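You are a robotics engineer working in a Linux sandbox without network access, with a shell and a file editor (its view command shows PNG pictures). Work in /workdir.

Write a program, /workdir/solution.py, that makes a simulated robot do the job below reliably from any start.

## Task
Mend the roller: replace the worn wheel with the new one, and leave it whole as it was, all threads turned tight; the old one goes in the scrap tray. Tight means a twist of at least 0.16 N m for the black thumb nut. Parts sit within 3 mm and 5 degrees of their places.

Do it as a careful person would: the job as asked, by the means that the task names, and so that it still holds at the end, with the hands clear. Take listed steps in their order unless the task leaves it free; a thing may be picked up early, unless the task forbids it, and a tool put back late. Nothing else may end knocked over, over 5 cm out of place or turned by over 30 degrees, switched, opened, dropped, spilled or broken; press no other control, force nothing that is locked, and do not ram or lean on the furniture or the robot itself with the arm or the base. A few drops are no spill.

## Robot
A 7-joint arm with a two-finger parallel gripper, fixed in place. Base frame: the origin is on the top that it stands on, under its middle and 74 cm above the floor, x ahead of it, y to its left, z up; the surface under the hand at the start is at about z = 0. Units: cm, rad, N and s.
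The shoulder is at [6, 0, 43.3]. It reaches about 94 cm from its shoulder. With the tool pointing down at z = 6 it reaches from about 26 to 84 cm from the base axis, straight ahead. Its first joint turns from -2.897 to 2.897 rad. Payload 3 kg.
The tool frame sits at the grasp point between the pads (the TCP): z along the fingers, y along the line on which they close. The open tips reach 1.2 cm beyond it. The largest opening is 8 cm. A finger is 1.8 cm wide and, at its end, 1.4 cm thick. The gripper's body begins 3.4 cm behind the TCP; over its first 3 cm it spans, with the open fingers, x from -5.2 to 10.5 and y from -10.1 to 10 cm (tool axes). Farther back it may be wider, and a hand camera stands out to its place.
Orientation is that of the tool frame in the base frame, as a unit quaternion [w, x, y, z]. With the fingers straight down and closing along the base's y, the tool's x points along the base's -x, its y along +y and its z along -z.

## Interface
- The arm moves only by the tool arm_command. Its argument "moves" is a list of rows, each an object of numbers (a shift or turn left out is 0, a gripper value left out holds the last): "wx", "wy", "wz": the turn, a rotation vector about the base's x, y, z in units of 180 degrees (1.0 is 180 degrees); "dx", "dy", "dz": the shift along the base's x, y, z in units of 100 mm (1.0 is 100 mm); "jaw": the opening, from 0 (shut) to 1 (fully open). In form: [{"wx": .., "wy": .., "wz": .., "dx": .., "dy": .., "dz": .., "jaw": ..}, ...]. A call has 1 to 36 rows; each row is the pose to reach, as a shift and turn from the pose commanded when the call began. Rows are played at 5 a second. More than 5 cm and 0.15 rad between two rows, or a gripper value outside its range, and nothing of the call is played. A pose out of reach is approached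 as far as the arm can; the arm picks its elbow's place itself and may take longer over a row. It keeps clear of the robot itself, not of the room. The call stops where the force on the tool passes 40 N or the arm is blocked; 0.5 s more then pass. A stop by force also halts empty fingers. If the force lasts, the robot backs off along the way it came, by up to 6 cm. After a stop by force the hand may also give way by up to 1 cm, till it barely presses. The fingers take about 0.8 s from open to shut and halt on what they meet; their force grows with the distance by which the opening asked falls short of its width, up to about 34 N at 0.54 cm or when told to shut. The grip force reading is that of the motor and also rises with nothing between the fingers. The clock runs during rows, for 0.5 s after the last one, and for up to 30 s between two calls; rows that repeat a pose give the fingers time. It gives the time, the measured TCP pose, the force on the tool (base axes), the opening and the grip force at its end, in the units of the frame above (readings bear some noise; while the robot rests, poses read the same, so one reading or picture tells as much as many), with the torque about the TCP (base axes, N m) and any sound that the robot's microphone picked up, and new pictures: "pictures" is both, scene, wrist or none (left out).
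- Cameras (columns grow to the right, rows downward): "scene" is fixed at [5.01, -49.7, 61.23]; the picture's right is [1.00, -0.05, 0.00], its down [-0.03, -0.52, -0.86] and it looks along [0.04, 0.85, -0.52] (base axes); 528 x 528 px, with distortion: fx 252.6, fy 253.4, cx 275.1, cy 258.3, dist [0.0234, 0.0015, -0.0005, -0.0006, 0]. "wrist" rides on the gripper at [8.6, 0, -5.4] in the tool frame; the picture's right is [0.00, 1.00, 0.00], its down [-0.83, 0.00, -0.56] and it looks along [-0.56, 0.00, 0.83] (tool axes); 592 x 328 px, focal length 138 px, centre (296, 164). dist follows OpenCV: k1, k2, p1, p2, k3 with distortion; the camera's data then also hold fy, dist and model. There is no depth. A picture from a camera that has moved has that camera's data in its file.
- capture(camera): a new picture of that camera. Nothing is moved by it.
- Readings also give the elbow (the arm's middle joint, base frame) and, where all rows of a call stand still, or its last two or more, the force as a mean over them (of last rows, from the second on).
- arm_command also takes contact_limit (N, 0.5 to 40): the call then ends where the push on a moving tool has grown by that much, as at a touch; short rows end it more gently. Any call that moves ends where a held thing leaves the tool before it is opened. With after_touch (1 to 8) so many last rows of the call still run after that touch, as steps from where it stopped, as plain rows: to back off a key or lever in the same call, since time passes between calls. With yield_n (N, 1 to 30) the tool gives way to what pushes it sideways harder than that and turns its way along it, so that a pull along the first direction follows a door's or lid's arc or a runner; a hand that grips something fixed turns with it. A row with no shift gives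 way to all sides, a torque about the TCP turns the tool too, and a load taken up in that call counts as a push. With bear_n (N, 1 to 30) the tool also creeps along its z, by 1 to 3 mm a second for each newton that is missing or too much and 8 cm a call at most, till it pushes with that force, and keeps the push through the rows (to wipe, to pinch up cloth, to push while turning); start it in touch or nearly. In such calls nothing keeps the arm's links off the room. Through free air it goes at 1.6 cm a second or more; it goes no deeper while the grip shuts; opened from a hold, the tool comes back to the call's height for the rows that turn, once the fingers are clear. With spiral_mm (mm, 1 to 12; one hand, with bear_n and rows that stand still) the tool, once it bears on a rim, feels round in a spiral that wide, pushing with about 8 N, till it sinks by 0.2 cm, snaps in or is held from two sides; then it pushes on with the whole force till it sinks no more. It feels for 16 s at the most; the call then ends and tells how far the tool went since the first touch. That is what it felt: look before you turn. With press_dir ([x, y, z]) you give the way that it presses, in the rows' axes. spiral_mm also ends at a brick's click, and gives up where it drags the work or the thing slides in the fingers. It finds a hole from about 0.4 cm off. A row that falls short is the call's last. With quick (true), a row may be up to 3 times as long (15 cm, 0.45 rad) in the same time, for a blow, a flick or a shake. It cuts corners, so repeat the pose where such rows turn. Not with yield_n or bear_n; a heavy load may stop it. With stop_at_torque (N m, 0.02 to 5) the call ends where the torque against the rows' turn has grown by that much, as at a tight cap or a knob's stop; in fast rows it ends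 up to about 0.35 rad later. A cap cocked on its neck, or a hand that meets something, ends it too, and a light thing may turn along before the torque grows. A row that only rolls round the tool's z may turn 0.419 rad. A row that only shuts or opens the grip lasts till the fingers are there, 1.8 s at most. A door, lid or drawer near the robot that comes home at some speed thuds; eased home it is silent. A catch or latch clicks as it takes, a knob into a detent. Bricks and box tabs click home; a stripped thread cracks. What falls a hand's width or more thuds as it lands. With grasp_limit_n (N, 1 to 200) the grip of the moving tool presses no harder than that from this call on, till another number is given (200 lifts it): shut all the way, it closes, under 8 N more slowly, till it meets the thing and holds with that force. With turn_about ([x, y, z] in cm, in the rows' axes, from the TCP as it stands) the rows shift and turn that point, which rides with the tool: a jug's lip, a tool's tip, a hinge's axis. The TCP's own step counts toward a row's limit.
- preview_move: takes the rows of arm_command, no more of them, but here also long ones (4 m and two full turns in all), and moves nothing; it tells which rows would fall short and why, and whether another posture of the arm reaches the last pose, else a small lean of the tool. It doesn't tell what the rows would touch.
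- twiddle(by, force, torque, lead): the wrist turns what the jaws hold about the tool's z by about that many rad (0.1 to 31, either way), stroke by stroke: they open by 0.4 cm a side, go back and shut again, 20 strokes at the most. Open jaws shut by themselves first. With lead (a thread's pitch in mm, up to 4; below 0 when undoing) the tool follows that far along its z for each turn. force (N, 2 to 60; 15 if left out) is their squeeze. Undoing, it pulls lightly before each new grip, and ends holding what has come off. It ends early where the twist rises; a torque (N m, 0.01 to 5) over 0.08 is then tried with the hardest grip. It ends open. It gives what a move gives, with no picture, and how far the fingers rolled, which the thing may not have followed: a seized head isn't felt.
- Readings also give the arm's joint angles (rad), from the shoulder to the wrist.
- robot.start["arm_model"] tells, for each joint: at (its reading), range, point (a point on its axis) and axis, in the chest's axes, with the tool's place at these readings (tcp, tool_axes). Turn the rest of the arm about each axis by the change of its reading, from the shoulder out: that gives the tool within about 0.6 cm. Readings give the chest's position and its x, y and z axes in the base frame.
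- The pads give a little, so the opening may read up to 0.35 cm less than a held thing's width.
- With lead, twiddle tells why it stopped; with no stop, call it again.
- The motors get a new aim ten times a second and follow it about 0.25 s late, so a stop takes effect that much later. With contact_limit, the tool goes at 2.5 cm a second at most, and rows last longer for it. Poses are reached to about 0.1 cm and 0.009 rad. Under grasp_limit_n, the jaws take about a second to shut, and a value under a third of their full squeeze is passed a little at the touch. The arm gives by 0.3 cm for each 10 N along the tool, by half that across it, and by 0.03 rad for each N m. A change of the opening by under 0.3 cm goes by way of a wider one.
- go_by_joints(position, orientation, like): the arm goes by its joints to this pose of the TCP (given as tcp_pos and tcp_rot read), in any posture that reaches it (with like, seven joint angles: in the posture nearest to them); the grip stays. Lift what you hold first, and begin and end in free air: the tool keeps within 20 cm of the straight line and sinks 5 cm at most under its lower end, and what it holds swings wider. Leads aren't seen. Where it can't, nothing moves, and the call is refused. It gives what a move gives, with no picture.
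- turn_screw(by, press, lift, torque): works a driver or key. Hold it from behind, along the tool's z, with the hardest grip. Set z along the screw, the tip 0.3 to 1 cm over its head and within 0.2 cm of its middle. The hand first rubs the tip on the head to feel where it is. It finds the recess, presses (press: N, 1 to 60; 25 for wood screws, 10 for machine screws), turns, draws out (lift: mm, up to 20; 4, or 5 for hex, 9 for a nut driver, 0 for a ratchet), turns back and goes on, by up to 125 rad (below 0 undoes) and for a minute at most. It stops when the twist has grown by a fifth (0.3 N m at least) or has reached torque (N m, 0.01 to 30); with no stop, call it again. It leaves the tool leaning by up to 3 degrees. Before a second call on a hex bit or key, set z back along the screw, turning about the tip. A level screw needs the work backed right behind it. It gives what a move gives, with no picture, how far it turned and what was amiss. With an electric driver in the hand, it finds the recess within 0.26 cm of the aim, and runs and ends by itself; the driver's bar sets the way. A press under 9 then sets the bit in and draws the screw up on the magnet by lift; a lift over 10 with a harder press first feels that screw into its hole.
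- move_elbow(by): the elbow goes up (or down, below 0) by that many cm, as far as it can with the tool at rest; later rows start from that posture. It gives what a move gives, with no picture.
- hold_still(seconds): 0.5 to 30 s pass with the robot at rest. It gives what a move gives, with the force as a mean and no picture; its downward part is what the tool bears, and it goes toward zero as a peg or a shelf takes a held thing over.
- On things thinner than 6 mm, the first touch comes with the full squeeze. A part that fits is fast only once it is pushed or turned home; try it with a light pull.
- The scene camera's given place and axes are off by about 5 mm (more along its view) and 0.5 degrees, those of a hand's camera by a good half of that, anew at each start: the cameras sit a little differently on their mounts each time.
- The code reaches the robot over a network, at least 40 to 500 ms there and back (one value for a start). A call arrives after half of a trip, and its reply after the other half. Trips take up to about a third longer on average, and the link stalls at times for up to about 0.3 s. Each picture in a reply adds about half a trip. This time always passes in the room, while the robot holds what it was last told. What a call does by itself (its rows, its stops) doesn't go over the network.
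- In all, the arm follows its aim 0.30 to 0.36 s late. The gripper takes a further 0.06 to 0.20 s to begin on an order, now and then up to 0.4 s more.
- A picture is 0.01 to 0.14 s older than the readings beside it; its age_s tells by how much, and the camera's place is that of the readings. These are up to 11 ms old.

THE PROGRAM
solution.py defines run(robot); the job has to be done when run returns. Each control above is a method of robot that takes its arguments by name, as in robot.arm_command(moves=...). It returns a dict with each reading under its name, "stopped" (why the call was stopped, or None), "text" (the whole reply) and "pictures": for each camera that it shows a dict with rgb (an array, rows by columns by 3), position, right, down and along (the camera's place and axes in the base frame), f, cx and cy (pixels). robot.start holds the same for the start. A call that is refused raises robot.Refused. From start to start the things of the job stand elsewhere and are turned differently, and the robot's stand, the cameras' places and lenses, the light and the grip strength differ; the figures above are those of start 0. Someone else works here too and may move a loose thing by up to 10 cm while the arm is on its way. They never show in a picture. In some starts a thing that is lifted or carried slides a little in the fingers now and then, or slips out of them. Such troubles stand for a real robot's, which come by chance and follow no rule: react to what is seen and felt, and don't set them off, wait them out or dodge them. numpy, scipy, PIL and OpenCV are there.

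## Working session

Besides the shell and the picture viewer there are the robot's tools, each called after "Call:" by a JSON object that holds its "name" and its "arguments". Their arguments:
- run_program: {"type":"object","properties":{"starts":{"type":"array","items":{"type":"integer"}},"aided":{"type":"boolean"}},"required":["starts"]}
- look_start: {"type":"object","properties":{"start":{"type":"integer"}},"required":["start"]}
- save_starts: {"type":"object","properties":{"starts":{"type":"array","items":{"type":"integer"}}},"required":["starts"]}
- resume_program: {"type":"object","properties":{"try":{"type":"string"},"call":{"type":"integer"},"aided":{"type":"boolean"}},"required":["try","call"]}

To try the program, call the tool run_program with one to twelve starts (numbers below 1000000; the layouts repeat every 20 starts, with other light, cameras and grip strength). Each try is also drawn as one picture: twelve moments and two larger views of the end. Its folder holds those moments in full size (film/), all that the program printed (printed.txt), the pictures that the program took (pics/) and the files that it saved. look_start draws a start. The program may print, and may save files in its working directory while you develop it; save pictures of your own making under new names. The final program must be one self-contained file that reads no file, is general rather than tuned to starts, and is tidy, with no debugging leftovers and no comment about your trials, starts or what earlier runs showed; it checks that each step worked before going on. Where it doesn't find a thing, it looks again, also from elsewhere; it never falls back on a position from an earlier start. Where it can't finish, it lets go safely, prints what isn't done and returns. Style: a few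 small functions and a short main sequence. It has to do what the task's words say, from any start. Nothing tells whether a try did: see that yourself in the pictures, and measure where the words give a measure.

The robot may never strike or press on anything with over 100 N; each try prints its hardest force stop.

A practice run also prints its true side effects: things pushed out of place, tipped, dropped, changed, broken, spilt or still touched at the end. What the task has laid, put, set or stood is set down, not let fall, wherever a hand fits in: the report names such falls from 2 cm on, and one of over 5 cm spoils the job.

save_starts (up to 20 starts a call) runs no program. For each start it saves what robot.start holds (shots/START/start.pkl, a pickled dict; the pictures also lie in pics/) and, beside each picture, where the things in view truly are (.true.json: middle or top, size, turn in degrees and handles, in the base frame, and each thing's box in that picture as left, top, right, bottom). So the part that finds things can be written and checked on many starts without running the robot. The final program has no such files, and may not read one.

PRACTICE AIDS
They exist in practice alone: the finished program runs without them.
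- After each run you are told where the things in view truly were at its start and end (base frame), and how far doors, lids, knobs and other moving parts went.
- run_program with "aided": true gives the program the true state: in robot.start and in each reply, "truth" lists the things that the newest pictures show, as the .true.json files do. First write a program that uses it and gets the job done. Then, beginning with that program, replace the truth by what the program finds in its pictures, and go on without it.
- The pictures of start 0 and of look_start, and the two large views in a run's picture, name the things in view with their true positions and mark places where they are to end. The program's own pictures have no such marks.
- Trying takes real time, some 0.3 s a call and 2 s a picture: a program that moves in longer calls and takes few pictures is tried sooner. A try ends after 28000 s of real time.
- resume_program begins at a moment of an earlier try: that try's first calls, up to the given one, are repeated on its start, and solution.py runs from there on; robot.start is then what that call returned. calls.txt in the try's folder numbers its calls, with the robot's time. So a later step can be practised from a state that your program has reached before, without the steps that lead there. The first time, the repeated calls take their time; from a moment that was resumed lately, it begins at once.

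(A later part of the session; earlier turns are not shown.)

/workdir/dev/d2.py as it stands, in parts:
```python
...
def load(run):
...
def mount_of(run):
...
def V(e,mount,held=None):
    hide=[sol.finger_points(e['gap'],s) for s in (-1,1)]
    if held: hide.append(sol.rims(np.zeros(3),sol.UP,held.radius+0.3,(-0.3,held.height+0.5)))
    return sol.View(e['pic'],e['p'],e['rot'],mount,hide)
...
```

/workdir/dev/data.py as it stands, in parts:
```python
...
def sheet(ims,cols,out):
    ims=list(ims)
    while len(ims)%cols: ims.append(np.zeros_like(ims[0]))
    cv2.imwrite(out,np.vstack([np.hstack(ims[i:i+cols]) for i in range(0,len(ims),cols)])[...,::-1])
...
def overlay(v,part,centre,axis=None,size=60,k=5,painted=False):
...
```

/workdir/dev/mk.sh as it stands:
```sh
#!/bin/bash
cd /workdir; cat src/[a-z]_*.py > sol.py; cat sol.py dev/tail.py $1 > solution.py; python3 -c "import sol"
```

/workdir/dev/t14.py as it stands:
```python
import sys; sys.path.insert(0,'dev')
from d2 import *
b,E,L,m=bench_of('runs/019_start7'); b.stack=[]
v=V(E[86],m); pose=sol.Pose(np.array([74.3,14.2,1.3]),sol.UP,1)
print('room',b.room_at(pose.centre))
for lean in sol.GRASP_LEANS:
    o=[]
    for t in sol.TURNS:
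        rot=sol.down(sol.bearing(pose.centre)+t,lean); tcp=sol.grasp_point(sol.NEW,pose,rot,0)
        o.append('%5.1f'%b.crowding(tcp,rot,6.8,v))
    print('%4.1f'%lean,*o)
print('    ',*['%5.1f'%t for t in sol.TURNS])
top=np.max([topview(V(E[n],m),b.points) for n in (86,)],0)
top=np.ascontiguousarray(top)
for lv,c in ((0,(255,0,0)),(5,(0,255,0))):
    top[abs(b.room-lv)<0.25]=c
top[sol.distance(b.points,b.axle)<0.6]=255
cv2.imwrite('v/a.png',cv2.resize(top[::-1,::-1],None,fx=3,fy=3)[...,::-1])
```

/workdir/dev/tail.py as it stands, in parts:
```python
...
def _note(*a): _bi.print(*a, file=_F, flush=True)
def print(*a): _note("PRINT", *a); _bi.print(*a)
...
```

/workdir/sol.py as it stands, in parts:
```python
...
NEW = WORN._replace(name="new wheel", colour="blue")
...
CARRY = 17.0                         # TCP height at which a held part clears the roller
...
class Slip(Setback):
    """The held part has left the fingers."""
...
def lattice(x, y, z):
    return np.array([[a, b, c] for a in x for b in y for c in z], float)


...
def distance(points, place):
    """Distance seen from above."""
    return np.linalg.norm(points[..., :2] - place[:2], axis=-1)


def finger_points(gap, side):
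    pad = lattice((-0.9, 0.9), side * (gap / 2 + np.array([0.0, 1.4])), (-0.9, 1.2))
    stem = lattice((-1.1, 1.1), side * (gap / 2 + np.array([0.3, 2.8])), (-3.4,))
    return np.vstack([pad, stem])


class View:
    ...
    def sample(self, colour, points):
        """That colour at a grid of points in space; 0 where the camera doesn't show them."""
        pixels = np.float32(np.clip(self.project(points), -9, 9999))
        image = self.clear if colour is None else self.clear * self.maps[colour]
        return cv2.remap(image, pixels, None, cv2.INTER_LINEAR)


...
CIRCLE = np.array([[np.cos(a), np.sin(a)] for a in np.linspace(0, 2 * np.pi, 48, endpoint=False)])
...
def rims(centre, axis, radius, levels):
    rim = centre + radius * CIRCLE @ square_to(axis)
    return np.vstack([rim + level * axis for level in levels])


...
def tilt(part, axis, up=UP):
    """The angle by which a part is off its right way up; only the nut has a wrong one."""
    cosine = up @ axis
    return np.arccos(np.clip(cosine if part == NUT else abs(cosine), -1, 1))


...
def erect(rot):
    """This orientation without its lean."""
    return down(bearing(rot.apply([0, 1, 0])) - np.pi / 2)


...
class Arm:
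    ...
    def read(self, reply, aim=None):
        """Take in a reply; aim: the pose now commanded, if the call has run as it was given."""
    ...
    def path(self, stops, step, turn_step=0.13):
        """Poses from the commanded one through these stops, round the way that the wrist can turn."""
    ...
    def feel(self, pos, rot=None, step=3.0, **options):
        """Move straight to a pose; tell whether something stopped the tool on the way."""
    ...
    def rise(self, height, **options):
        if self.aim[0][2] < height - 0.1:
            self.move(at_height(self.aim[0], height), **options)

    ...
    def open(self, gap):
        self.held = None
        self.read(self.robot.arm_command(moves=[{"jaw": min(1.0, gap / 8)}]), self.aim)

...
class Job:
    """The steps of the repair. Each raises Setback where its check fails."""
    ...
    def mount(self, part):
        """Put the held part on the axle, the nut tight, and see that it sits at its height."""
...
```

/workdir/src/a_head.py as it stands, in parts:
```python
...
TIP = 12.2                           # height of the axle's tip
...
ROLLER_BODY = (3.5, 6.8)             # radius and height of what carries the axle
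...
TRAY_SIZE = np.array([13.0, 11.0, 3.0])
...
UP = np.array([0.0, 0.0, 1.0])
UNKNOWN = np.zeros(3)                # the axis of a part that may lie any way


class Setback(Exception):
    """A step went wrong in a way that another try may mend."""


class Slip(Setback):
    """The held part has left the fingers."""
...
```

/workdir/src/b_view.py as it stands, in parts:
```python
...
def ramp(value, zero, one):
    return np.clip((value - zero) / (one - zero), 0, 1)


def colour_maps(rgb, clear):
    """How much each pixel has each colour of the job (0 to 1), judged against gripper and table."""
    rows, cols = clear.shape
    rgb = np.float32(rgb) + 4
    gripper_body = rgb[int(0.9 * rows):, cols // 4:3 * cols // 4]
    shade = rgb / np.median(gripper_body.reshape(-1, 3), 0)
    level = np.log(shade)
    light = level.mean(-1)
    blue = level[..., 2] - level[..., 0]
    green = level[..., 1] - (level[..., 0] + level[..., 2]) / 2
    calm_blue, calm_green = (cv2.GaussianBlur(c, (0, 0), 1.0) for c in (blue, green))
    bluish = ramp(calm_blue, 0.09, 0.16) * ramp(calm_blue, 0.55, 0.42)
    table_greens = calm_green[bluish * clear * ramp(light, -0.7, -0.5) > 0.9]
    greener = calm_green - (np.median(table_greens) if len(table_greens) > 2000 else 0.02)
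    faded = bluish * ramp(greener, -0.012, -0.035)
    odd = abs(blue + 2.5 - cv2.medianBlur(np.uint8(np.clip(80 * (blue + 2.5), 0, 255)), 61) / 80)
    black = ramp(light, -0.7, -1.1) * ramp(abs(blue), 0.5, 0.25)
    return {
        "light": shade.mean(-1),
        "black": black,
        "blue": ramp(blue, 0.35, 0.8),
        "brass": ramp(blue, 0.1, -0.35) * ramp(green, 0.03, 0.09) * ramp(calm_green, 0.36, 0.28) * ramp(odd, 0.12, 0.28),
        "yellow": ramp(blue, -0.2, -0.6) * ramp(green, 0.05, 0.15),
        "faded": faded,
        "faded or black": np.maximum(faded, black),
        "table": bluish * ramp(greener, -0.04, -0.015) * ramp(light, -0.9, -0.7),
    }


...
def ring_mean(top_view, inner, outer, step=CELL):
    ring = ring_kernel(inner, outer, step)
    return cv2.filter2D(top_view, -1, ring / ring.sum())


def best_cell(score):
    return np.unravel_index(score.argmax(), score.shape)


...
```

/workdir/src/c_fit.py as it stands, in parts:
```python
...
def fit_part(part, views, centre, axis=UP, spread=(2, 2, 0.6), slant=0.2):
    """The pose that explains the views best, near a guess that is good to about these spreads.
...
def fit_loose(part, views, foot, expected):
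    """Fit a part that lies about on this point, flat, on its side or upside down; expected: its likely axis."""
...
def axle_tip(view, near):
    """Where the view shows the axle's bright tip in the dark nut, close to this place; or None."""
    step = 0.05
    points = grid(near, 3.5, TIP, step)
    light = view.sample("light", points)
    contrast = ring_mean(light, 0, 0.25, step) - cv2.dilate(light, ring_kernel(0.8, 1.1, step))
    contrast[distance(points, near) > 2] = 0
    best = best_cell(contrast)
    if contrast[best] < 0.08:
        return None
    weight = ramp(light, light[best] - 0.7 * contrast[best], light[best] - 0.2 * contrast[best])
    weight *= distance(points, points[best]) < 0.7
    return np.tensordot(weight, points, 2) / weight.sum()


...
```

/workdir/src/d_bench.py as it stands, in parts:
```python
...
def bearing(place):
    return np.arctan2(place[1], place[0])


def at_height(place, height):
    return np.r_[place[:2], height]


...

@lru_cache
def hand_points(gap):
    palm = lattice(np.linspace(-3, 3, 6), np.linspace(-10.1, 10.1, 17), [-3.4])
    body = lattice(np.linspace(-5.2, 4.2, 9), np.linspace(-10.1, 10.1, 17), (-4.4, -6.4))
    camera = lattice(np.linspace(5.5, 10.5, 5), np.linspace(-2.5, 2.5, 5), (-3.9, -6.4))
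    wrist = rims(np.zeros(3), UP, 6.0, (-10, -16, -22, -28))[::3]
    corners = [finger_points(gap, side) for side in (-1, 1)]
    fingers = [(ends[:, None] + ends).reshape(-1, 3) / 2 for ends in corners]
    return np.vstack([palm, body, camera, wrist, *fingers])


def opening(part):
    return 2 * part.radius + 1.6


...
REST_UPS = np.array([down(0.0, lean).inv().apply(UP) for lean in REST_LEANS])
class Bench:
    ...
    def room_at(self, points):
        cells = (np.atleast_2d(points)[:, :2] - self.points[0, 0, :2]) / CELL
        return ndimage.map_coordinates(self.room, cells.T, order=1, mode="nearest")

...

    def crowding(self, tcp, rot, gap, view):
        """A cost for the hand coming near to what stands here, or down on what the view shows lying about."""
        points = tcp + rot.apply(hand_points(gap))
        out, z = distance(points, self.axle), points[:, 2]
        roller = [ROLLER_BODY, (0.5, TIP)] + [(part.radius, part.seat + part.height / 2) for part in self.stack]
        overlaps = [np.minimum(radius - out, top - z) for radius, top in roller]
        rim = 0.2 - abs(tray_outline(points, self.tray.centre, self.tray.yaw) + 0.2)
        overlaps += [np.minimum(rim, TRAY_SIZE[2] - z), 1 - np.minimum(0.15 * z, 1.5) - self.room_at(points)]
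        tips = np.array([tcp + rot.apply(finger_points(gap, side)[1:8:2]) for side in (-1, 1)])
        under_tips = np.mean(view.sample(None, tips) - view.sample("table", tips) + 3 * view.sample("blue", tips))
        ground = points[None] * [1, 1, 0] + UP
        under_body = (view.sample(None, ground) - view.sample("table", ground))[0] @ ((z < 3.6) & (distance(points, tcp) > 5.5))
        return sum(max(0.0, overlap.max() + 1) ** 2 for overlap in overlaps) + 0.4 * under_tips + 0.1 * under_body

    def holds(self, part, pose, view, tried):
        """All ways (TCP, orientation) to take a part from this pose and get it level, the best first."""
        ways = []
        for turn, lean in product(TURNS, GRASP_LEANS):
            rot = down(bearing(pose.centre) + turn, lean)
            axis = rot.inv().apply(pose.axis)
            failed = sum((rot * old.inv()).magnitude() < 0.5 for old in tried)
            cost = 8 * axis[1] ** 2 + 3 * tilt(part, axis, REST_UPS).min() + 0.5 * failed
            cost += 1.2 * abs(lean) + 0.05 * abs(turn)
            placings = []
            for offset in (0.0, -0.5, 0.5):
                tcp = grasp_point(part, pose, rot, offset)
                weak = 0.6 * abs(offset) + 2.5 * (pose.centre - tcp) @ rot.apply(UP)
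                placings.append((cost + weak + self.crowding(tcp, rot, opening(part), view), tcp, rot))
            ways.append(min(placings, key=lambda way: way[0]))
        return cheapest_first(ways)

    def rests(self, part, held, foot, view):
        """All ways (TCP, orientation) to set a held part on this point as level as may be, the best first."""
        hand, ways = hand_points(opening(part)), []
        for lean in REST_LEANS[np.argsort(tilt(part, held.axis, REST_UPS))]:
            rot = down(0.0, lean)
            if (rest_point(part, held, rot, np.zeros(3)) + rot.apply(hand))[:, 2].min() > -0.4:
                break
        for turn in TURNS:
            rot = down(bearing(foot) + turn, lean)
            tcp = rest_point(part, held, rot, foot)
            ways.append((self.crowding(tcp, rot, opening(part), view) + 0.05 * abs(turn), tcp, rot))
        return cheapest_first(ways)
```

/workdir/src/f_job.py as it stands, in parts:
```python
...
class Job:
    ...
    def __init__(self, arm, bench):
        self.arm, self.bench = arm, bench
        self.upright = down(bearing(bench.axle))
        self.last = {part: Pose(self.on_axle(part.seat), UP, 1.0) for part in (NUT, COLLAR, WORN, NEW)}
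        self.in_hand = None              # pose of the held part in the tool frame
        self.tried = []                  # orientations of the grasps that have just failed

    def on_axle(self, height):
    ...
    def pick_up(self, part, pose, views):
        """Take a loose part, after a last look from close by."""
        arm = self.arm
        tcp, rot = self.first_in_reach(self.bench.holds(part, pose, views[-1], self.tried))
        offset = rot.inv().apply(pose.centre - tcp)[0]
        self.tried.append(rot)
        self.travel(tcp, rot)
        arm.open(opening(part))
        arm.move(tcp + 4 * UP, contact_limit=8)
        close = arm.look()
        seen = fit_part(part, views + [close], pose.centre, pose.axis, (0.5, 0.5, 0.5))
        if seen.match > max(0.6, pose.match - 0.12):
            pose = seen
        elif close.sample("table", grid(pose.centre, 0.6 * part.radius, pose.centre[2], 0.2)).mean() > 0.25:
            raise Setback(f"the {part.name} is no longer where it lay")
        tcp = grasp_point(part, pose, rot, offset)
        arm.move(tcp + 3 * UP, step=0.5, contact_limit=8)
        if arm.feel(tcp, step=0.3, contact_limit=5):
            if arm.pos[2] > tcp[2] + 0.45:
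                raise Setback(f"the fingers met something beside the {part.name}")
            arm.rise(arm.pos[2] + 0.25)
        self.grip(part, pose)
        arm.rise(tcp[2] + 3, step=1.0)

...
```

View /workdir/v/a.png

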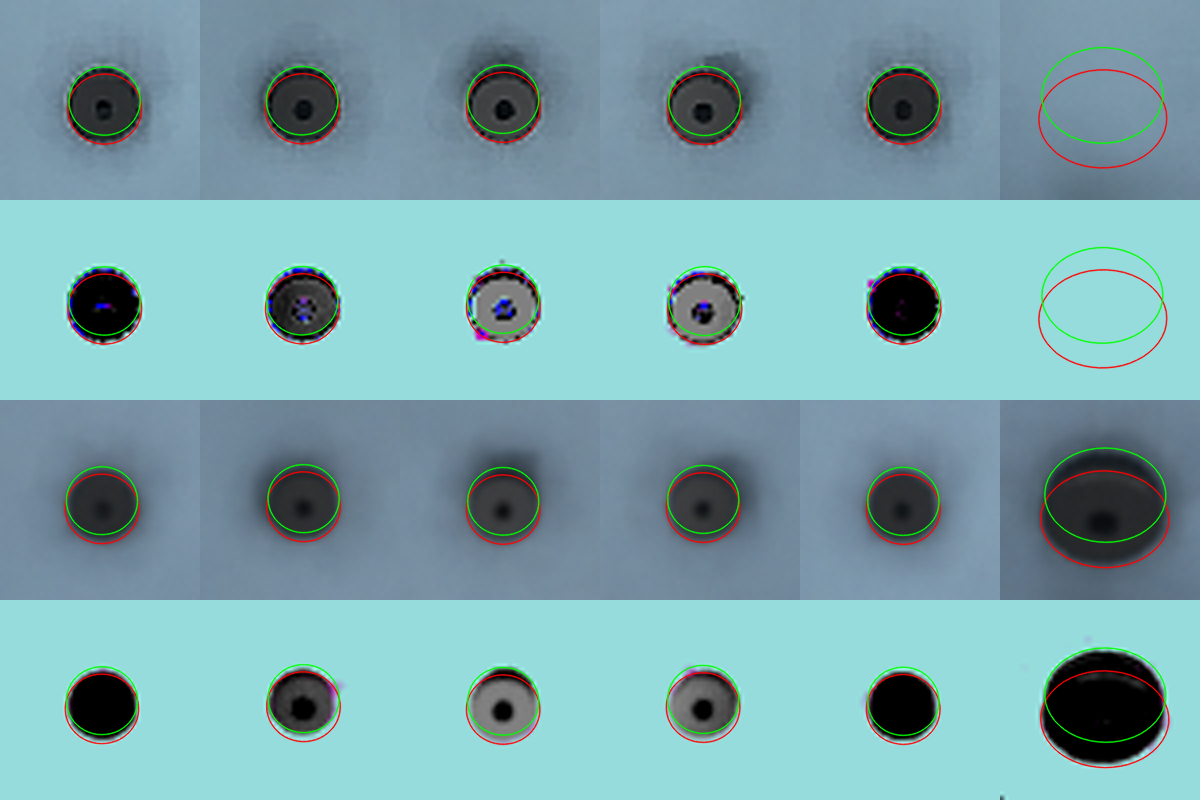

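```bash
cd /workdir && python3 - <<'E'
s=open('src/b_view.py').read()
def rep(a,b,n=1):
    global s
    assert s.count(a)==n,(a,s.count(a))
    s=s.replace(a,b)
rep('''def colour_maps(''','''def contrast(image):
    """How far each pixel is above what lies round it."""
    return image + 2.5 - cv2.medianBlur(np.uint8(np.clip(64 * (image + 2.5), 0, 255)), 61) / 64


def colour_maps(''')
rep('''    odd = abs(blue + 2.5 - cv2.medianBlur(np.uint8(np.clip(80 * (blue + 2.5), 0, 255)), 61) / 80)
    black = ramp(light, -0.7, -1.1) * ramp(abs(blue), 0.5, 0.25)
''','''    glossy_black = ramp(contrast(light), -0.38, -0.58) * ramp(calm_blue, 0.22, 0.12)
    black = np.maximum(ramp(light, -0.7, -1.1), glossy_black) * ramp(abs(calm_blue), 0.5, 0.25)
    brassy = ramp(blue, 0.1, -0.35) * ramp(green, 0.03, 0.09) * ramp(calm_green, 0.36, 0.28)
''')
rep('''ramp(blue, 0.1, -0.35) * ramp(green, 0.03, 0.09) * ramp(calm_green, 0.36, 0.28) * ramp(odd, 0.12, 0.28),''','''brassy * ramp(abs(contrast(blue)), 0.12, 0.28),''')
open('src/b_view.py','w').write(s)
s=open('src/c_fit.py').read()
s=s.replace("contrast = ring_mean(light","shine = ring_mean(light").replace("contrast[","shine[").replace("best_cell(contrast)","best_cell(shine)")
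open('src/c_fit.py','w').write(s)
E
dev/mk.sh; cat > dev/t15.py <<'E'
import sys,re; sys.path.insert(0,'dev')
from d2 import *
ims=[]
for run in sorted(glob.glob('runs/019_*')):
    E,L=load(run); ax,m=mount_of(run)
    lines=open(run+'/log.txt').read().split('\n'); o=[]
    for k,l in enumerate(lines):
        if 'loose thumb nut' in l or 'part thumb nut 3' in l:
            three='nut 3' in l
            c=np.array([float(x) for x in re.findall(r'-?\d+\.\d*',l)[:3]]); c[2]=0
            ns=[int(x.split()[0]) for x in lines[:k] if x.endswith('PIC')][-(3 if three else 2):]
            vs=[V(E[n],m) for n in ns]
            p=sol.fit_part(sol.NUT,vs,c+sol.UP*0.7) if three else sol.fit_loose(sol.NUT,vs,c,sol.UNKNOWN)
            o.append('%s%.0f z%.2f m%.2f(%s)'%('C' if three else '',p.axis[2],p.centre[2],p.match,l.split()[-1]))
            if run[-2:] in('14','19') and len(ims)<24: ims+=[overlay(vs[-1],sol.NUT,p.centre,p.axis,50,3,painted=pp) for pp in (False,True)]
    n=[n for n in E if E[n]['where'].endswith('mount>look')]
    if len(n)==3:
        p=sol.fit_part(sol.NUT,[V(E[n[-1]],m)],np.r_[ax,11.6],sol.UP,(0,0,1),0); o.append('seat %.2f m%.2f'%(p.centre[2],p.match))
    print(run,*o,sep=' | ')
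sheet(ims,8,'v/a.png')
E
python3 dev/t15.py
```

```text
runs/019_start0 | 1 z0.70 m0.87(0.80) | C1 z0.74 m0.87(0.80) | seat 11.68 m0.77
runs/019_start12 | 1 z0.77 m0.88(0.80) | C1 z0.70 m0.88(0.80) | seat 11.68 m0.78
runs/019_start14 | 1 z0.76 m0.85(0.59) | 1 z0.79 m0.84(0.00) | 1 z0.84 m0.85(0.00) | 1 z0.83 m0.85(0.20) | C1 z-1.51 m0.00(0.00) | 1 z0.76 m0.86(0.50) | 1 z0.87 m0.86(0.00) | 1 z0.79 m0.87(0.00) | 1 z0.75 m0.87(0.26) | C1 z0.72 m0.86(0.50) | seat 11.63 m0.78
runs/019_start16 | 1 z0.58 m0.88(0.76) | C1 z0.69 m0.88(0.76) | seat 11.64 m0.77
runs/019_start17 | 1 z0.66 m0.89(0.84) | C1 z0.69 m0.89(0.84) | seat 11.64 m0.81
runs/019_start18 | 1 z0.80 m0.88(0.73) | C1 z0.77 m0.87(0.72) | seat 11.66 m0.80
runs/019_start19 | 1 z0.64 m0.90(0.64) | 1 z0.71 m0.88(0.38) | 1 z0.73 m0.90(0.00) | 1 z0.69 m0.90(0.42) | C1 z0.63 m0.89(0.60) | seat 11.62 m0.81
runs/019_start7
```

View /workdir/v/a.png

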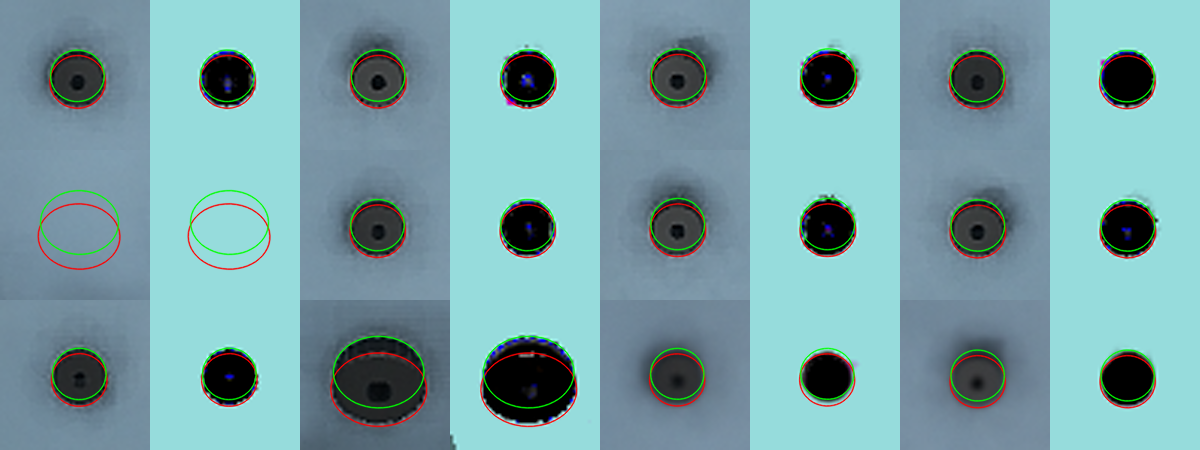

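```bash
cd /workdir && python3 - <<'E'
s=open('src/d_bench.py').read()
def rep(a,b,n=1):
    global s
    assert s.count(a)==n,(a,s.count(a))
    s=s.replace(a,b)
rep(s[s.index("@lru_cache"):s.index("def opening(")],'''@lru_cache
def hand_shape(gap):
    """The hand in the tool frame: its boxes (spans along x, y, z), and points on them."""
    boxes = HAND + [((-0.9, 0.9), side * (gap / 2 + np.array([0.0, thick])), span) for side in (-1, 1)
                    for thick, span in ((1.4, (-0.9, 1.2)), (2.1, (-2.2, -0.9)), (2.8, (-3.4, -2.2)))]
    return np.array(boxes), np.vstack([lattice(*(np.linspace(*span, 3) for span in box)) for box in boxes])


''')
rep(s[s.index("    def crowding("):s.index("    def holds(")],'''    def solids(self):
        """Points on the roller, on the parts that it bears, and on the tray's walls."""
        foot, yaw = at_height(self.axle, 0.0), Rotation.from_rotvec(self.tray.yaw * UP)
        walls = np.c_[CIRCLE / abs(CIRCLE).max(1, keepdims=True), np.ones(len(CIRCLE))] * TRAY_SIZE / [2, 2, 1]
        walls = at_height(self.tray.centre, 0.0) + yaw.apply(walls)
        columns = [ROLLER_BODY, (0.4, TIP)] + [(part.radius, part.seat + part.height / 2) for part in self.stack]
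        return np.vstack([walls, walls - 1.5 * UP] + [rims(foot, UP, radius, top - np.arange(0, 7, 2))[::2]
                                                      for radius, top in columns])

    def crowding(self, tcp, rot, gap, view):
        """A cost for the hand coming near to what stands here, or down on what the view shows lying about.

        What bounds the room may be a leaflet, which leans back, or a wall, which doesn't."""
        boxes, points = hand_shape(gap)
        beyond = abs(rot.inv().apply(self.solids() - tcp)[:, None] - boxes.mean(-1)) - np.ptp(boxes, axis=-1) / 2
        points = tcp + rot.apply(points)
        room, heights = self.room_at(points), points[:, 2]
        gaps = np.array([beyond.max(-1).min(), (room + LEAFLET_SLOPE * heights).min(), room.min()])
        tips = np.array([tcp + rot.apply(finger_points(gap, side)[1:8:2]) for side in (-1, 1)])
        under_tips = np.mean(view.sample(None, tips) - view.sample("table", tips) + 3 * view.sample("blue", tips))
        ground, low = points[None] * [1, 1, 0] + UP, (heights < 3.6) & (distance(points, tcp) > 6.5)
        under_body = (view.sample(None, ground) - view.sample("table", ground))[0] @ low
        return np.maximum(0, 1 - gaps) ** 2 @ [3, 3, 0.15] + 0.4 * under_tips + 0.3 * under_body

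''')
rep("""            failed = sum((rot * old.inv()).magnitude() < 0.5 for old in tried)
            cost = 8 * axis[1] ** 2 + 3 * tilt(part, axis, REST_UPS).min() + 0.5 * failed
            cost += 1.2 * abs(lean) + 0.05 * abs(turn)
""","""            cost = 8 * axis[1] ** 2 + 3 * tilt(part, axis, REST_UPS).min() + 1.2 * abs(lean) + 0.05 * abs(turn)
            cost += sum(3 * ramp((rot * old.inv()).magnitude(), 0.6, 0.0) for old in tried)
""")
rep("hand, ways = hand_points(opening(part)), []","hand, ways = hand_shape(opening(part))[1], []")
open('src/d_bench.py','w').write(s)
s=open('src/a_head.py').read()
rep("TIGHT =","LEAFLET_SLOPE = 0.55                 # how far a leaflet's face recedes for each cm of height\nTIGHT =")
rep("UNKNOWN = np.zeros(3)                # the axis of a part that may lie any way\n",'''UNKNOWN = np.zeros(3)                # the axis of a part that may lie any way

HAND = [((-2.6, 2.6), (-10.1, 10.1), (-9.4, -3.4)),      # palm, as spans along the tool's x, y and z
        ((-4.5, 4.5), (-10.2, 10.2), (-12.0, -9.4)),     # plate
        ((-6.0, 6.0), (-6.0, 6.0), (-28.0, -12.0)),      # wrist
        ((-5.2, 0.0), (-1.7, 1.7), (-9.4, -4.4)),        # bracket
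        ((0.0, 10.8), (-1.3, 1.3), (-9.4, -4.8))]        # camera
''')
open('src/a_head.py','w').write(s)
s=open('src/f_job.py').read()
rep("""            raise Setback(f"the {part.name} is no longer where it lay")""","""            self.tried = []
            raise Setback(f"the {part.name} is no longer where it lay")""")
open('src/f_job.py','w').write(s)
E
dev/mk.sh; cat >> dev/t14.py <<'E'
t=time.process_time(); w=b.holds(sol.NEW,pose,v,[]); print(time.process_time()-t)
for tcp,rot in w[:6]: print(tcp,'turn %.2f'%(sol.bearing(rot.apply([0,1,0]))-np.pi/2-sol.bearing(tcp)),rot.apply(sol.UP))
E
python3 dev/t14.py
```

```text
room [4.63]
 0.0  49.0  57.8  51.6  56.7  52.3  24.4   8.2   3.5  16.7   2.9   4.6  13.5  49.0  57.8  51.6  56.7  52.3  24.4  16.3  37.2  38.3  36.0  25.7  13.5
 0.2  58.3  71.1  64.6  49.2  43.6  19.0   3.7  11.7  15.7  10.8   5.5   8.8  35.6  52.0  56.2  75.0  62.1  41.0  55.9  93.0  94.3  92.5  73.7  41.0
 0.4  77.1  85.2  81.2  53.1  41.8  28.4  10.2  15.4  16.6  16.0   7.2  20.0  34.5  49.0  68.7  89.6  74.7  60.0 105.5 141.7 141.7 141.7 129.5  83.1
-0.3  32.4  51.4  60.6  81.5  67.6  50.3  28.3  12.8  10.0  10.5  19.2  37.2  66.1  77.9  71.5  49.9  39.8  21.7   7.2  12.6  14.5  13.5   6.1  12.2
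-0.6  38.4  51.8  80.0 102.4  96.9  84.8  58.6  59.0  42.0  46.0  57.4  70.8 100.3  98.1  96.1  71.1  45.4  34.1  24.6  21.8  23.5  22.8  21.1  34.8
-0.8  41.7  66.3  84.6 119.0 123.4 112.8  95.5  93.0  78.5  88.2  88.8 101.7 126.1 117.1 101.8  80.2  50.0  35.9  39.9  38.1  32.6  35.9  40.5  36.7
      -3.1  -2.9  -2.6  -2.4  -2.1  -1.8  -1.6  -1.3  -1.0  -0.8  -0.5  -0.3   0.0   0.3   0.5   0.8   1.0   1.3   1.6   1.8   2.1   2.4   2.6   2.9
0.6082663900000003
[73.89 14.48  2.35] turn -0.79 [ 0. -0. -1.]
[74.08 14.65  2.35] turn -1.32 [ 0. -0. -1.]
[74.17 14.89  2.23] turn -1.58 [ 0.04 -0.2  -0.98]
[73.83 14.36  2.35] turn -0.53 [ 0. -0. -1.]
[73.64 14.43  2.23] turn -0.53 [ 0.19 -0.07 -0.98]
[74.21 14.69  2.35] turn -1.58 [ 0. -0. -1.]
```

```bash
cd /workdir && cat > dev/x5.py <<'E'

SEED = 1; CHANCE = 0.7; PARTS = None
_names = {"thumb nut": "black thumb nut"}
_travel = Job.travel
_state = dict(rng=None, done=set(), busy=False)
def _truth(arm, part):
    for cam in ("scene", "wrist"):
        for t in arm.robot._r.capture(camera=cam).get("truth", []):
            if t["name"] == _names.get(part.name, part.name) and "centre" in t: return t["centre"], t["tilt"]
def travel(self, place, rot, height=CARRY):
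    arm, S = self.arm, _state
    if S["rng"] is None: S["rng"] = np.random.default_rng(int(abs(self.bench.axle[0] * 1000) + abs(arm.mount[0] * 1000)) + SEED)
    rng, part = S["rng"], arm.held
    key = (part, len(self.bench.stack), NEW in self.bench.stack)
    if part and key not in S["done"] and (PARTS is None or part in PARTS):
        S["done"].add(key)
        if rng.random() < CHANCE:
            arm.rise(CARRY)
            t = rng.random() ** 2
            p = arm.aim[0][:2] * (1 - t) + place[:2] * t + rng.normal(0, 1.5, 2)
            lean = rng.uniform(-1.0, 0.3) if self.bench.room_at(p)[0] > 12 else 0
            r = arm.aim[1] * Rotation.from_euler("y", -lean)
            arm.feel(at_height(p, CARRY + 1), r)
            arm.open(2 * part.radius + 1)
            arm.robot.hold_still(seconds=4)
            arm.feel(at_height(p, CARRY + 1), erect(r))
            _note("HOOK dropped", part.name, "at", p, "lean %.2f" % lean, "->", _truth(arm, part), "axle", self.bench.axle)
            raise Slip("gremlin")
    return _travel(self, place, rot, height)
Job.travel = travel
E
dev/mk.sh dev/x5.py
```

```text
(no output)
```

Call:
{"name": "run_program", "arguments": {"starts": [7,0,2,3,11,12], "aided": true}}

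```text
start 7: the program ran to its end; ended at 838 s after 308 calls; force stops 0; side effects: lift worn was dropped, not set down; picture: runs/021_start7/film.png
truly, at the start (base frame, cm): new wheel middle [74.0, 20.9, 1.9], turned -36.0 degrees; brass collar middle [67.7, 21.3, 10.2], turned -135.0 degrees; black thumb nut middle [67.7, 21.3, 11.6], turned -135.0 degrees; worn wheel middle [67.7, 21.3, 8.3], turned -135.0 degrees; scrap tray top [60.7, 7.2, 0.4], turned -135.0 degrees; brass terminal block middle [40.2, 7.2, 0.5], turned -132.0 degrees
truly, at the end (base frame, cm): new wheel middle [74.0, 20.9, 1.9], turned -36.0 degrees; brass collar middle [57.3, 33.7, 0.6], turned 110.0 degrees; black thumb nut middle [52.6, 38.6, 0.7], turned -65.0 degrees; worn wheel middle [71.7, 8.7, 2.5], turned 141.0 degrees; scrap tray top [60.5, 7.3, 0.4], turned -134.0 degrees; roller leaflet middle [81.4, 1.1, 13.3], turned -135.0 degrees; scrap tray middle [60.5, 7.3, 1.5], turned -134.0 degrees; roller parts board middle [76.9, 31.9, 1.0], turned -135.0 degrees; bypass diode middle [45.2, -1.9, 1.5], turned -135.0 degrees; white breather vent middle [45.7, -8.9, 1.5], turned -135.0 degrees; brass terminal block middle [40.2, 7.2, 0.5], turned -132.0 degrees; bypass diode middle [41.9, -5.2, 1.5], turned 45.0 degrees
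Setback: gremlin.
Setback: gremlin.
Setback: the fingers met something beside the brass collar.
Setback: gremlin.
Setback: the fingers missed the worn wheel.
Setback: the fingers met something beside the worn wheel.
Setback: the fingers met something beside the worn wheel.
Setback: the fingers missed the worn wheel.
Setback: the fingers met something beside the worn wheel.
Setback: the fingers met something beside the worn wheel.
Setback: the fingers met something beside the worn wheel.
Stopped, as the fingers met something beside the worn wheel. Not done: put the worn wheel in the scrap tray; fit the new wheel; fit the collar; screw the thumb nut on tight.

start 0: the program ran to its end; ended at 753 s after 272 calls; force stops 0; side effects: lift worn was dropped, not set down; picture: runs/021_start0/film.png
truly, at the start (base frame, cm): new wheel middle [48.2, 23.3, 1.9], turned 1.0 degrees; brass collar middle [53.6, 21.3, 10.2], turned -135.0 degrees; black thumb nut middle [53.6, 21.3, 11.6], turned -135.0 degrees; worn wheel middle [53.6, 21.3, 8.3], turned -135.0 degrees; scrap tray top [46.5, 7.2, 0.4], turned -135.0 degrees; scrap tray middle [46.5, 7.2, 1.5], turned -135.0 degrees; roller parts board middle [62.8, 31.9, 1.0], turned -135.0 degrees; roller leaflet middle [72.3, 5.7, 13.3], turned -136.0 degrees; brass terminal block middle [26.0, 7.2, 0.5], turned -132.0 degrees; bypass diode middle [31.0, -1.9, 1.5], turned -135.0 degrees; brass terminal block middle [22.5, 3.7, 0.5], turned -137.0 degrees; bypass diode middle [27.8, -5.2, 1.5], turned 45.0 degrees
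truly, at the end (base frame, cm): new wheel middle [48.2, 23.3, 1.9], turned 1.0 degrees; brass collar middle [39.1, 33.0, 0.6], turned -117.0 degrees; black thumb nut middle [44.0, 37.7, 0.7], turned 112.0 degrees; worn wheel middle [13.5, 38.7, 2.5], turned -41.0 degrees; scrap tray top [46.4, 5.2, 0.4], turned -131.0 degrees
Setback: gremlin.
Setback: gremlin.
Setback: the worn wheel is no longer where it lay.
Setback: the worn wheel is no longer where it lay.
Setback: the worn wheel is no longer where it lay.
Setback: the worn wheel is no longer where it lay.
Setback: the worn wheel is no longer where it lay.
Setback: the worn wheel is no longer where it lay.
Setback: the worn wheel is no longer where it lay.
Stopped, as the worn wheel is no longer where it lay. Not done: put the worn wheel in the scrap tray; fit the new wheel; fit the collar; screw the thumb nut on tight.

start 2: the program ran to its end; ended at 598 s after 588 calls; force stops 0; side effects: none; picture: runs/021_start2/film.png
truly, at the start (base frame, cm): new wheel middle [70.7, 36.3, 2.1], turned 7.0 degrees; brass collar middle [64.2, 24.9, 10.2], turned -135.0 degrees; black thumb nut middle [64.2, 24.9, 11.6], turned -135.0 degrees; worn wheel middle [64.2, 24.9, 8.3], turned -135.0 degrees; scrap tray top [57.1, 10.7, 0.4], turned -135.0 degrees
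truly, at the end (base frame, cm): 
Setback: gremlin.
Setback: gremlin.
Setback: gremlin.
Setback: the fingers missed the worn wheel.
Setback: the place is out of reach.
Setback: the place is out of reach.
Setback: the place is out of reach.
Setback: the place is out of reach.
Setback: the place is out of reach.
Setback: the place is out of reach.
Stopped, as the place is out of reach. Not done: put the worn wheel in the scrap tray; fit the new wheel; fit the collar; screw the thumb nut on tight.

start 3: the program ran to its end; ended at 621 s after 208 calls; force stops 0; side effects: lift worn was dropped, not set down; picture: runs/021_start3/film.png
truly, at the start (base frame, cm): new wheel middle [67.6, 44.2, 2.1], turned -46.0 degrees; brass collar middle [53.6, 28.4, 10.2], turned -135.0 degrees; black thumb nut middle [53.6, 28.4, 11.6], turned -135.0 degrees; worn wheel middle [53.6, 28.4, 8.3], turned -135.0 degrees; scrap tray top [46.5, 14.3, 0.4], turned -135.0 degrees; scrap tray middle [46.5, 14.3, 1.5], turned -135.0 degrees; bypass diode middle [31.0, 5.2, 1.5], turned -135.0 degrees; roller leaflet middle [74.5, 13.7, 13.3], turned -134.0 degrees; brass terminal block middle [26.0, 14.3, 0.5], turned -132.0 degrees; bypass diode middle [27.8, 1.9, 1.5], turned 45.0 degrees; white breather vent middle [31.5, -1.8, 1.5], turned -135.0 degrees; diode board middle [29.6, 0.1, 0.6], turned -135.0 degrees; roller parts board middle [65.2, 41.1, 1.0], turned -106.0 degrees
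truly, at the end (base frame, cm): new wheel middle [67.6, 44.2, 2.1], turned -46.0 degrees; brass collar middle [37.6, 44.8, 0.6], turned 14.0 degrees; black thumb nut middle [44.1, 44.9, 0.7], turned 45.0 degrees; worn wheel middle [44.0, 70.7, 2.5], turned 146.0 degrees; scrap tray top [46.5, 14.3, 0.4], turned -135.0 degrees
Setback: gremlin.
Setback: gremlin.
Setback: the worn wheel is no longer where it lay.
Setback: the worn wheel is no longer where it lay.
Setback: the worn wheel is no longer where it lay.
Setback: the worn wheel is no longer where it lay.
Setback: the worn wheel is no longer where it lay.
Setback: the worn wheel is no longer where it lay.
Setback: the worn wheel is no longer where it lay.
Stopped, as the worn wheel is no longer where it lay. Not done: put the worn wheel in the scrap tray; fit the new wheel; fit the collar; screw the thumb nut on tight.

start 11: the program ran to its end; ended at 437 s after 121 calls; force stops 0; side effects: none; picture: runs/021_start11/film.png
truly, at the start (base frame, cm): new wheel middle [63.0, -23.7, 2.1], turned 17.0 degrees; brass collar middle [53.0, -22.8, 10.2], turned 180.0 degrees; black thumb nut middle [53.0, -22.8, 11.6], turned 180.0 degrees; worn wheel middle [53.0, -22.8, 8.3], turned -180.0 degrees; scrap tray top [38.0, -27.8, 0.4], turned 180.0 degrees; junction box leaflet middle [-3.0, -48.7, 13.3], turned 180.0 degrees; white breather vent middle [16.0, -28.6, 1.5], turned -180.0 degrees; diode board middle [16.0, -25.8, 0.6], turned -180.0 degrees; roller leaflet middle [49.1, -47.1, 13.3], turned 180.0 degrees; bypass diode middle [20.6, -23.3, 1.5], turned -180.0 degrees; bypass diode middle [16.0, -23.3, 1.5], turned 0.0 degrees; bypass diode middle [11.4, -23.3,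 1.5], turned -180.0 degrees; scrap tray middle [38.0, -27.8, 1.5], turned 180.0 degrees
truly, at the end (base frame, cm): new wheel middle [63.0, -23.7, 2.1], turned 17.0 degrees; brass collar middle [53.0, -22.8, 10.2], turned 180.0 degrees; black thumb nut middle [40.5, -5.3, 0.7], turned -149.0 degrees; worn wheel middle [53.0, -22.8, 8.3], turned -180.0 degrees; scrap tray top [38.0, -27.8, 0.4], turned 180.0 degrees; brass terminal block middle [23.5, -13.3, 0.5], turned -177.0 degrees; scrap tray middle [38.0, -27.8, 1.5], turned 180.0 degrees; brass terminal block middle [18.5, -13.3, 0.5], turned 178.0 degrees; roller parts board middle [67.0, -23.4, 1.0], turned 164.0 degrees
Setback: gremlin.
Setback: the hand fell short of its aim.
Setback: the hand fell short of its aim.
Setback: the hand fell short of its aim.
Setback: the hand fell short of its aim.
Setback: the hand fell short of its aim.
Setback: the hand fell short of its aim.
Setback: the hand fell short of its aim.
Stopped, as the hand fell short of its aim. Not done: take off the thumb nut; take off the collar; put the worn wheel in the scrap tray; fit the new wheel; fit the collar; screw the thumb nut on tight.

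start 12: the program ran to its end; ended at 877 s after 370 calls; force stops 0; side effects: lift nut on the floor; picture: runs/021_start12/film.png
truly, at the start (base frame, cm): new wheel middle [20.8, 68.3, 2.1], turned -3.0 degrees; black thumb nut middle [32.8, 53.0, 11.6], turned -90.0 degrees; worn wheel middle [32.8, 53.0, 8.3], turned -90.0 degrees; scrap tray top [37.8, 38.0, 0.4], turned -90.0 degrees; scrap tray middle [37.8, 38.0, 1.5], turned -90.0 degrees; roller parts board middle [19.5, 66.5, 1.0], turned -59.0 degrees; brass terminal block middle [23.3, 23.5, 0.5], turned -87.0 degrees; brass terminal block middle [23.3, 18.5, 0.5], turned -92.0 degrees; bypass diode middle [33.3, 20.6, 1.5], turned -90.0 degrees; roller leaflet middle [56.2, 45.1, 13.3], turned -89.0 degrees; bypass diode middle [33.3, 16.0, 1.5], turned 90.0 degrees; brass terminal block middle [23.3, 13.5, 0.5], turned -90.0 degrees
truly, at the end (base frame, cm): new wheel middle [20.8, 68.3, 2.1], turned -3.0 degrees; brass collar middle [32.8, 53.0, 10.2], turned -90.0 degrees; black thumb nut middle [-20.1, 47.4, -73.3], turned 19.0 degrees; worn wheel middle [32.8, 53.0, 8.3], turned -90.0 degrees; scrap tray top [37.8, 38.0, 0.4], turned -90.0 degrees; roller leaflet middle [56.2, 45.1, 13.3], turned -89.0 degrees; scrap tray middle [37.8, 38.0, 1.5], turned -90.0 degrees; roller parts board middle [19.5, 66.5, 1.0], turned -59.0 degrees; bypass diode middle [33.3, 20.6, 1.5], turned -90.0 degrees; brass terminal block middle [23.3, 23.5, 0.5], turned -87.0 degrees
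Setback: gremlin.
Setback: the place is out of reach.
Setback: the place is out of reach.
Setback: the hand fell short of its aim.
Setback: the hand fell short of its aim.
Setback: the hand fell short of its aim.
Setback: the hand fell short of its aim.
Setback: the hand fell short of its aim.
Stopped, as the hand fell short of its aim. Not done: take off the thumb nut; take off the collar; put the worn wheel in the scrap tray; fit the new wheel; fit the collar; screw the thumb nut on tight.
Setback: the hand fell short of its aim.
```

```bash
cd /workdir && grep -H HOOK runs/021_*/log.txt | cut -c6-170; echo; awk '/HOOK/{c++} c>=1' runs/021_start11/log.txt | cut -c1-150 | head -50
```

```text
021_start0/log.txt:HOOK dropped thumb nut at [46.96 26.31] lean -0.47 -> ([42.4, 63.9, 0.7], 0) axle [53.58 21.35]
021_start0/log.txt:HOOK dropped worn wheel at [53.2  20.98] lean -0.44 -> ([13.5, 38.7, 2.5], 90) axle [53.58 21.35]
021_start11/log.txt:HOOK dropped thumb nut at [ 48.69 -16.95] lean 0.07 -> ([51.6, -16.1, 0.7], 0) axle [ 52.99 -22.83]
021_start12/log.txt:HOOK dropped thumb nut at [29.65 52.21] lean -0.94 -> ([-20.1, 47.4, -73.3], 180) axle [32.79 53.01]
021_start2/log.txt:HOOK dropped thumb nut at [52.11 38.81] lean 0.10 -> ([52.0, 38.8, 0.7], 0) axle [64.22 24.87]
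021_start2/log.txt:HOOK dropped brass collar at [54.4 37.7] lean -0.53 -> ([40.7, 22.0, 0.6], 180) axle [64.22 24.87]
021_start2/log.txt:HOOK dropped worn wheel at [64.06 26.46] lean 0.26 -> None axle [64.22 24.87]
021_start3/log.txt:HOOK dropped brass collar at [46.34 42.21] lean -0.72 -> ([25.1, 30.5, 0.6], 180) axle [53.63 28.41]
021_start3/log.txt:HOOK dropped worn wheel at [53.33 29.32] lean 0.14 -> ([44.0, 70.7, 2.5], 90) axle [53.63 28.41]
021_start7/log.txt:HOOK dropped thumb nut at [65.88 24.28] lean 0.25 -> ([26.6, 15.3, 0.7], 0) axle [67.74 21.35]
021_start7/log.txt:HOOK dropped brass collar at [57.69 34.66] lean -0.83 -> ([66.7, 28.7, 0.6], 180) axle [67.74 21.35]
021_start7/log.txt:HOOK dropped worn wheel at [67.59 21.13] lean 0.16 -> ([71.0, 7.4, 2.8], 130) axle [67.74 21.35]

HOOK dropped thumb nut at [ 48.69 -16.95] lean 0.07 -> ([51.6, -16.1, 0.7], 0) axle [ 52.99 -22.83]
35 open 1 258.2 [48.78, -16.99, 18.05] gap 4.56 F [0.8, 0.3, -0.3]  
36  hold_still 261.0 [48.78, -16.99, 18.05] gap 4.56 F [0.4, -1.2, 0.3]  
PRINT Setback: gremlin.
37 fetch>find>vantages>look_at>travel>travel 23 266.6 [48.81, -17.0, 18.04] gap 4.56 F [-0.9, 0.6, 0.2]  
38 fetch>find>vantages>look_at>travel>travel 10 269.5 [48.76, -17.09, 18.04] gap 4.56 F [-0.2, -0.7, -0.9]  
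39 fetch>find>vantages>look_at>travel>travel 3 271.0 [48.79, -17.11, 17.08] gap 4.56 F [-0.2, -0.1, 0.3]  
40 fetch>find>vantages>look_at>look PIC
    part thumb nut 1 [ 51.58 -16.24   0.7 ] tilt 0 match 0.87
    part thumb nut 1 [ 51.02 -22.66   0.7 ] tilt 0 match 0.43
    part thumb nut 1 [ 55.97 -25.67   0.7 ] tilt 0 match 0.00
    part thumb nut 1 [ 61.84 -26.87   0.7 ] tilt 0 match 0.00
41 fetch>find>inspect>look_at>travel>travel 3 273.3 [51.67, -16.22, 17.09] gap 4.56 F [0.4, -0.3, 0.1]  
42 fetch>find>inspect>look_at>look PIC
43 fetch>find>inspect>look_at>travel>travel 15 277.7 [51.59, -16.29, 16.98] gap 4.56 F [0.2, 0.8, 0.2]  
44 fetch>find>inspect>look_at>look PIC
    loose thumb nut 2 [ 51.68 -16.19   0.62] tilt 0 match 0.88
45 fetch>pick_up>first_in_reach>reaches PREVIEW every row is in reach
46 fetch>pick_up>travel>travel 23 286.0 [51.65, -16.35, 17.08] gap 4.56 F [-0.4, -0.5, 0.6]  
47 fetch>pick_up>travel>travel 6 288.1 [51.7, -16.33, 17.06] gap 4.56 F [-0.4, -0.3, -0.2]  
48 fetch>pick_up>open 1 289.3 [51.7, -16.34, 17.06] gap 4.56 F [-0.1, -0.1, 0.4]  
49 fetch>pick_up 6 295.2 [51.88, -16.46, 5.76] gap 4.56 F [-0.4, -0.1, 0.6]  
50 fetch>pick_up>look PIC
    part thumb nut 3 [ 51.65 -16.18   0.71] tilt 0 match 0.80
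51 fetch>pick_up 4 297.5 [51.74, -16.43, 4.77] gap 4.56 F [-0.1, -0.3, 0.2]  
52 fetch>pick_up 13 301.0 [51.61, -16.47, 1.73] gap 4.56 F [1.0, 0.2, -0.1]  
53 fetch>pick_up>grip>close_on 1 302.7 [51.61, -16.46, 1.74] gap 2.84 F [-0.3, -0.1, -0.3]  
54 fetch>pick_up>rise 6 304.8 [51.69, -16.45, 4.69] gap 2.84 F [0.6, 0.6, 0.2]  
55 fetch>park>look_at>travel>travel 7 307.1 [51.72, -16.43, 17.05] gap 2.84 F [0.0, 0.5, -1.2]  
56 fetch>park>look_at>travel>travel 6 309.2 [51.72, -16.4, 17.04] gap 2.84 F [-0.7, -0.3, 0.1]  
57 fetch>park>look_at>travel>travel 12 312.7 [43.44, -6.51, 17.09] gap 2.84 F [-0.1, -0.6, -0.1]  
58 fetch>park>look_at>look PIC
59 fetch>park>hover>first_in_reach>reaches PREVIEW every row is in reach
60 fetch>park>hover>travel>travel 3 315.1 [43.78, -6.58, 16.98] gap 2.84 F [-0.5, 0.0, 0.7]  
61 fetch>park>hover>travel>travel 5 317.1 [43.81, -6.56, 17.03] gap 2.84 F [0.2, -1.1, -0.1]  
62 fetch>park>hover 6 322.5 [43.64, -6.54, 6.83] gap 2.84 F [0.9, -0.3, 0.3]  
63 fetch>park>set_down 9 323.9 [43.82, -6.52, 6.17] gap 2.84 F [0.4, -0.5, -0.2]  
PRINT Setback: the hand fell short of its aim.
64 clear_hand>rise 10 326.8 [43.74, -6.62, 16.88] gap 2.84 F [-0.8, 0.1, -0.2]  
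65 clear_hand>park>look_at>travel>travel 5 328.7 [43.77, -6.57, 16.94] gap 2.84 F [1.5, 0.3, 0.0]  
66 clear_hand>park>look_at>travel>travel 3 330.2 [43.39, -6.5, 16.94] gap 2.84 F [0.3, -0.7, -0.6]  
67 clear_hand>park>look_at>look PIC
68 clear_hand>park>hover>first_in_reach>reaches PREVIEW every row is in reach
69 clear_hand>park>hover>travel>travel 3 332.6 [43.75, -6.56, 16.91] gap 2.84 F [0.0, -0.4, -0.2]  
70 clear_hand>park>hover>travel>travel 5 334.5 [43.73, -6.5, 16.99] gap 2.84 F [0.7, 0.7, 0.5]  
71 clear_hand>park>hover 6 340.0 [43.62, -6.6, 6.82] gap 2.84 F [-0.6, 0.0, -0.7]  
72 clear_hand>park>set_down 9 341.5 [43.74, -6.53, 5.85] gap 2.84 F [0.0, -0.6, -0.2]  
PRINT Setback: the hand fell short of its aim.
73 clear_hand>rise 10 344.4 [43.66, -6.59, 16.96] gap 2.84 F [0.3, -0.3, 0.3]  
74 clear_hand>park>look_at>travel>travel 5 346.4 [43.73, -6.58, 16.97] gap 2.84 F [-0.7, -0.4, -0.2]  
```

```bash
cd /workdir && python3 - <<'E'
import sys; sys.path.insert(0,'/workdir/dev')
from d2 import *
E,L=load('runs/021_start11')
for n in (52,57,59,61,62,63,72):
    name,kw,r,w=L[n]
    if 'tcp_rot' in r:
        R=Rot.from_quat(np.roll(r['tcp_rot'],-1)); p=np.array(r['tcp_pos'])
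        print(n,p,'turn %.2f'%(sol.bearing(R.apply([0,1,0]))-np.pi/2-sol.bearing(p)),R.apply(sol.UP),r['joint angles'])
print(L[59][2]['text']); print(L[59][1]); print(L[63][2]['text'])
E
```

```text
52 [ 51.61 -16.47   1.73] turn -1.04 [ 0.08 -0.38 -0.92] [0.319, 0.937, -0.553, 2.325, -0.347, -0.143, 1.688]
57 [43.44 -6.51 17.09] turn 0.00 [ 0. -0. -1.] [-0.307, 0.143, 0.117, 2.777, -0.082, 0.222, 0.031]
61 [43.81 -6.56 17.03] turn 0.00 [ 0.29 -0.04 -0.96] [-0.136, 0.215, -0.075, 2.902, -0.131, -0.272, 0.068]
62 [43.64 -6.54  6.83] turn 0.00 [ 0.29 -0.04 -0.96] [-0.122, 0.658, -0.07, 2.747, -0.098, -0.562, 0.063]
63 [43.82 -6.52  6.17] turn 0.00 [ 0.29 -0.04 -0.96] [-0.237, 0.684, 0.063, 2.731, 0.047, -0.571, -0.093]
72 [43.74 -6.53  5.85] turn -0.00 [ 0.28 -0.04 -0.96] [-0.222, 0.695, 0.044, 2.726, 0.023, -0.571, -0.063]
every row is in reach
{'moves': [{'dx': 0.10116746553647146, 'dy': -0.014991623240611141, 'dz': 0.0, 'wx': 5.3947743642835266e-33, 'wy': -3.984776519073059e-34, 'wz': -1.7669748230352868e-17}, {'dx': 0.10116746553647146, 'dy': -0.014991623240611141, 'dz': 0.0, 'wx': -0.013997884393412853, 'wy': -0.09446145118681505, 'wz': -8.868092068204811e-18}, {'dx': 0.10116746553647146, 'dy': -0.014991623240611141, 'dz': -0.7619416670824128, 'wx': -0.013997884393412856, 'wy': -0.09446145118681504, 'wz': -8.868092068204811e-18}, {'dx': 0.10116746553647146, 'dy': -0.014991623240611141, 'dz': -1.5238833341648257, 'wx': -0.013997884393412856, 'wy': -0.09446145118681504, 'wz': -8.868092068204811e-18}]}
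clock: 323.9
tcp_pos: [43.82, -6.52, 6.17]
tcp_rot: [0.147, 0.071, 0.986, -0.011]
wrist_force: [0.4, -0.5, -0.2]
ft_torque: [0.03, 0.0, -0.01]
finger_gap: 2.84
grip_force: 22.9
joint angles: [-0.237, 0.684, 0.063, 2.731, 0.047, -0.571, -0.093]
elbow: [31.33, -5.56, 62.63]
out of reach, approached as far as the arm can: row 2 (row 2: joint 6 at its end (1 is at the shoulder); short by 0.3 cm and 0.0 rad)
joints allow a turn about the tool's z of: [2.443, -3.84]
chest position: [-0.0, 0.02, 43.29]
chest axes: [[1.0, 0.0, 0.0], [0.0, 1.0, 0.0], [0.0, 0.0, 1.0]]
```

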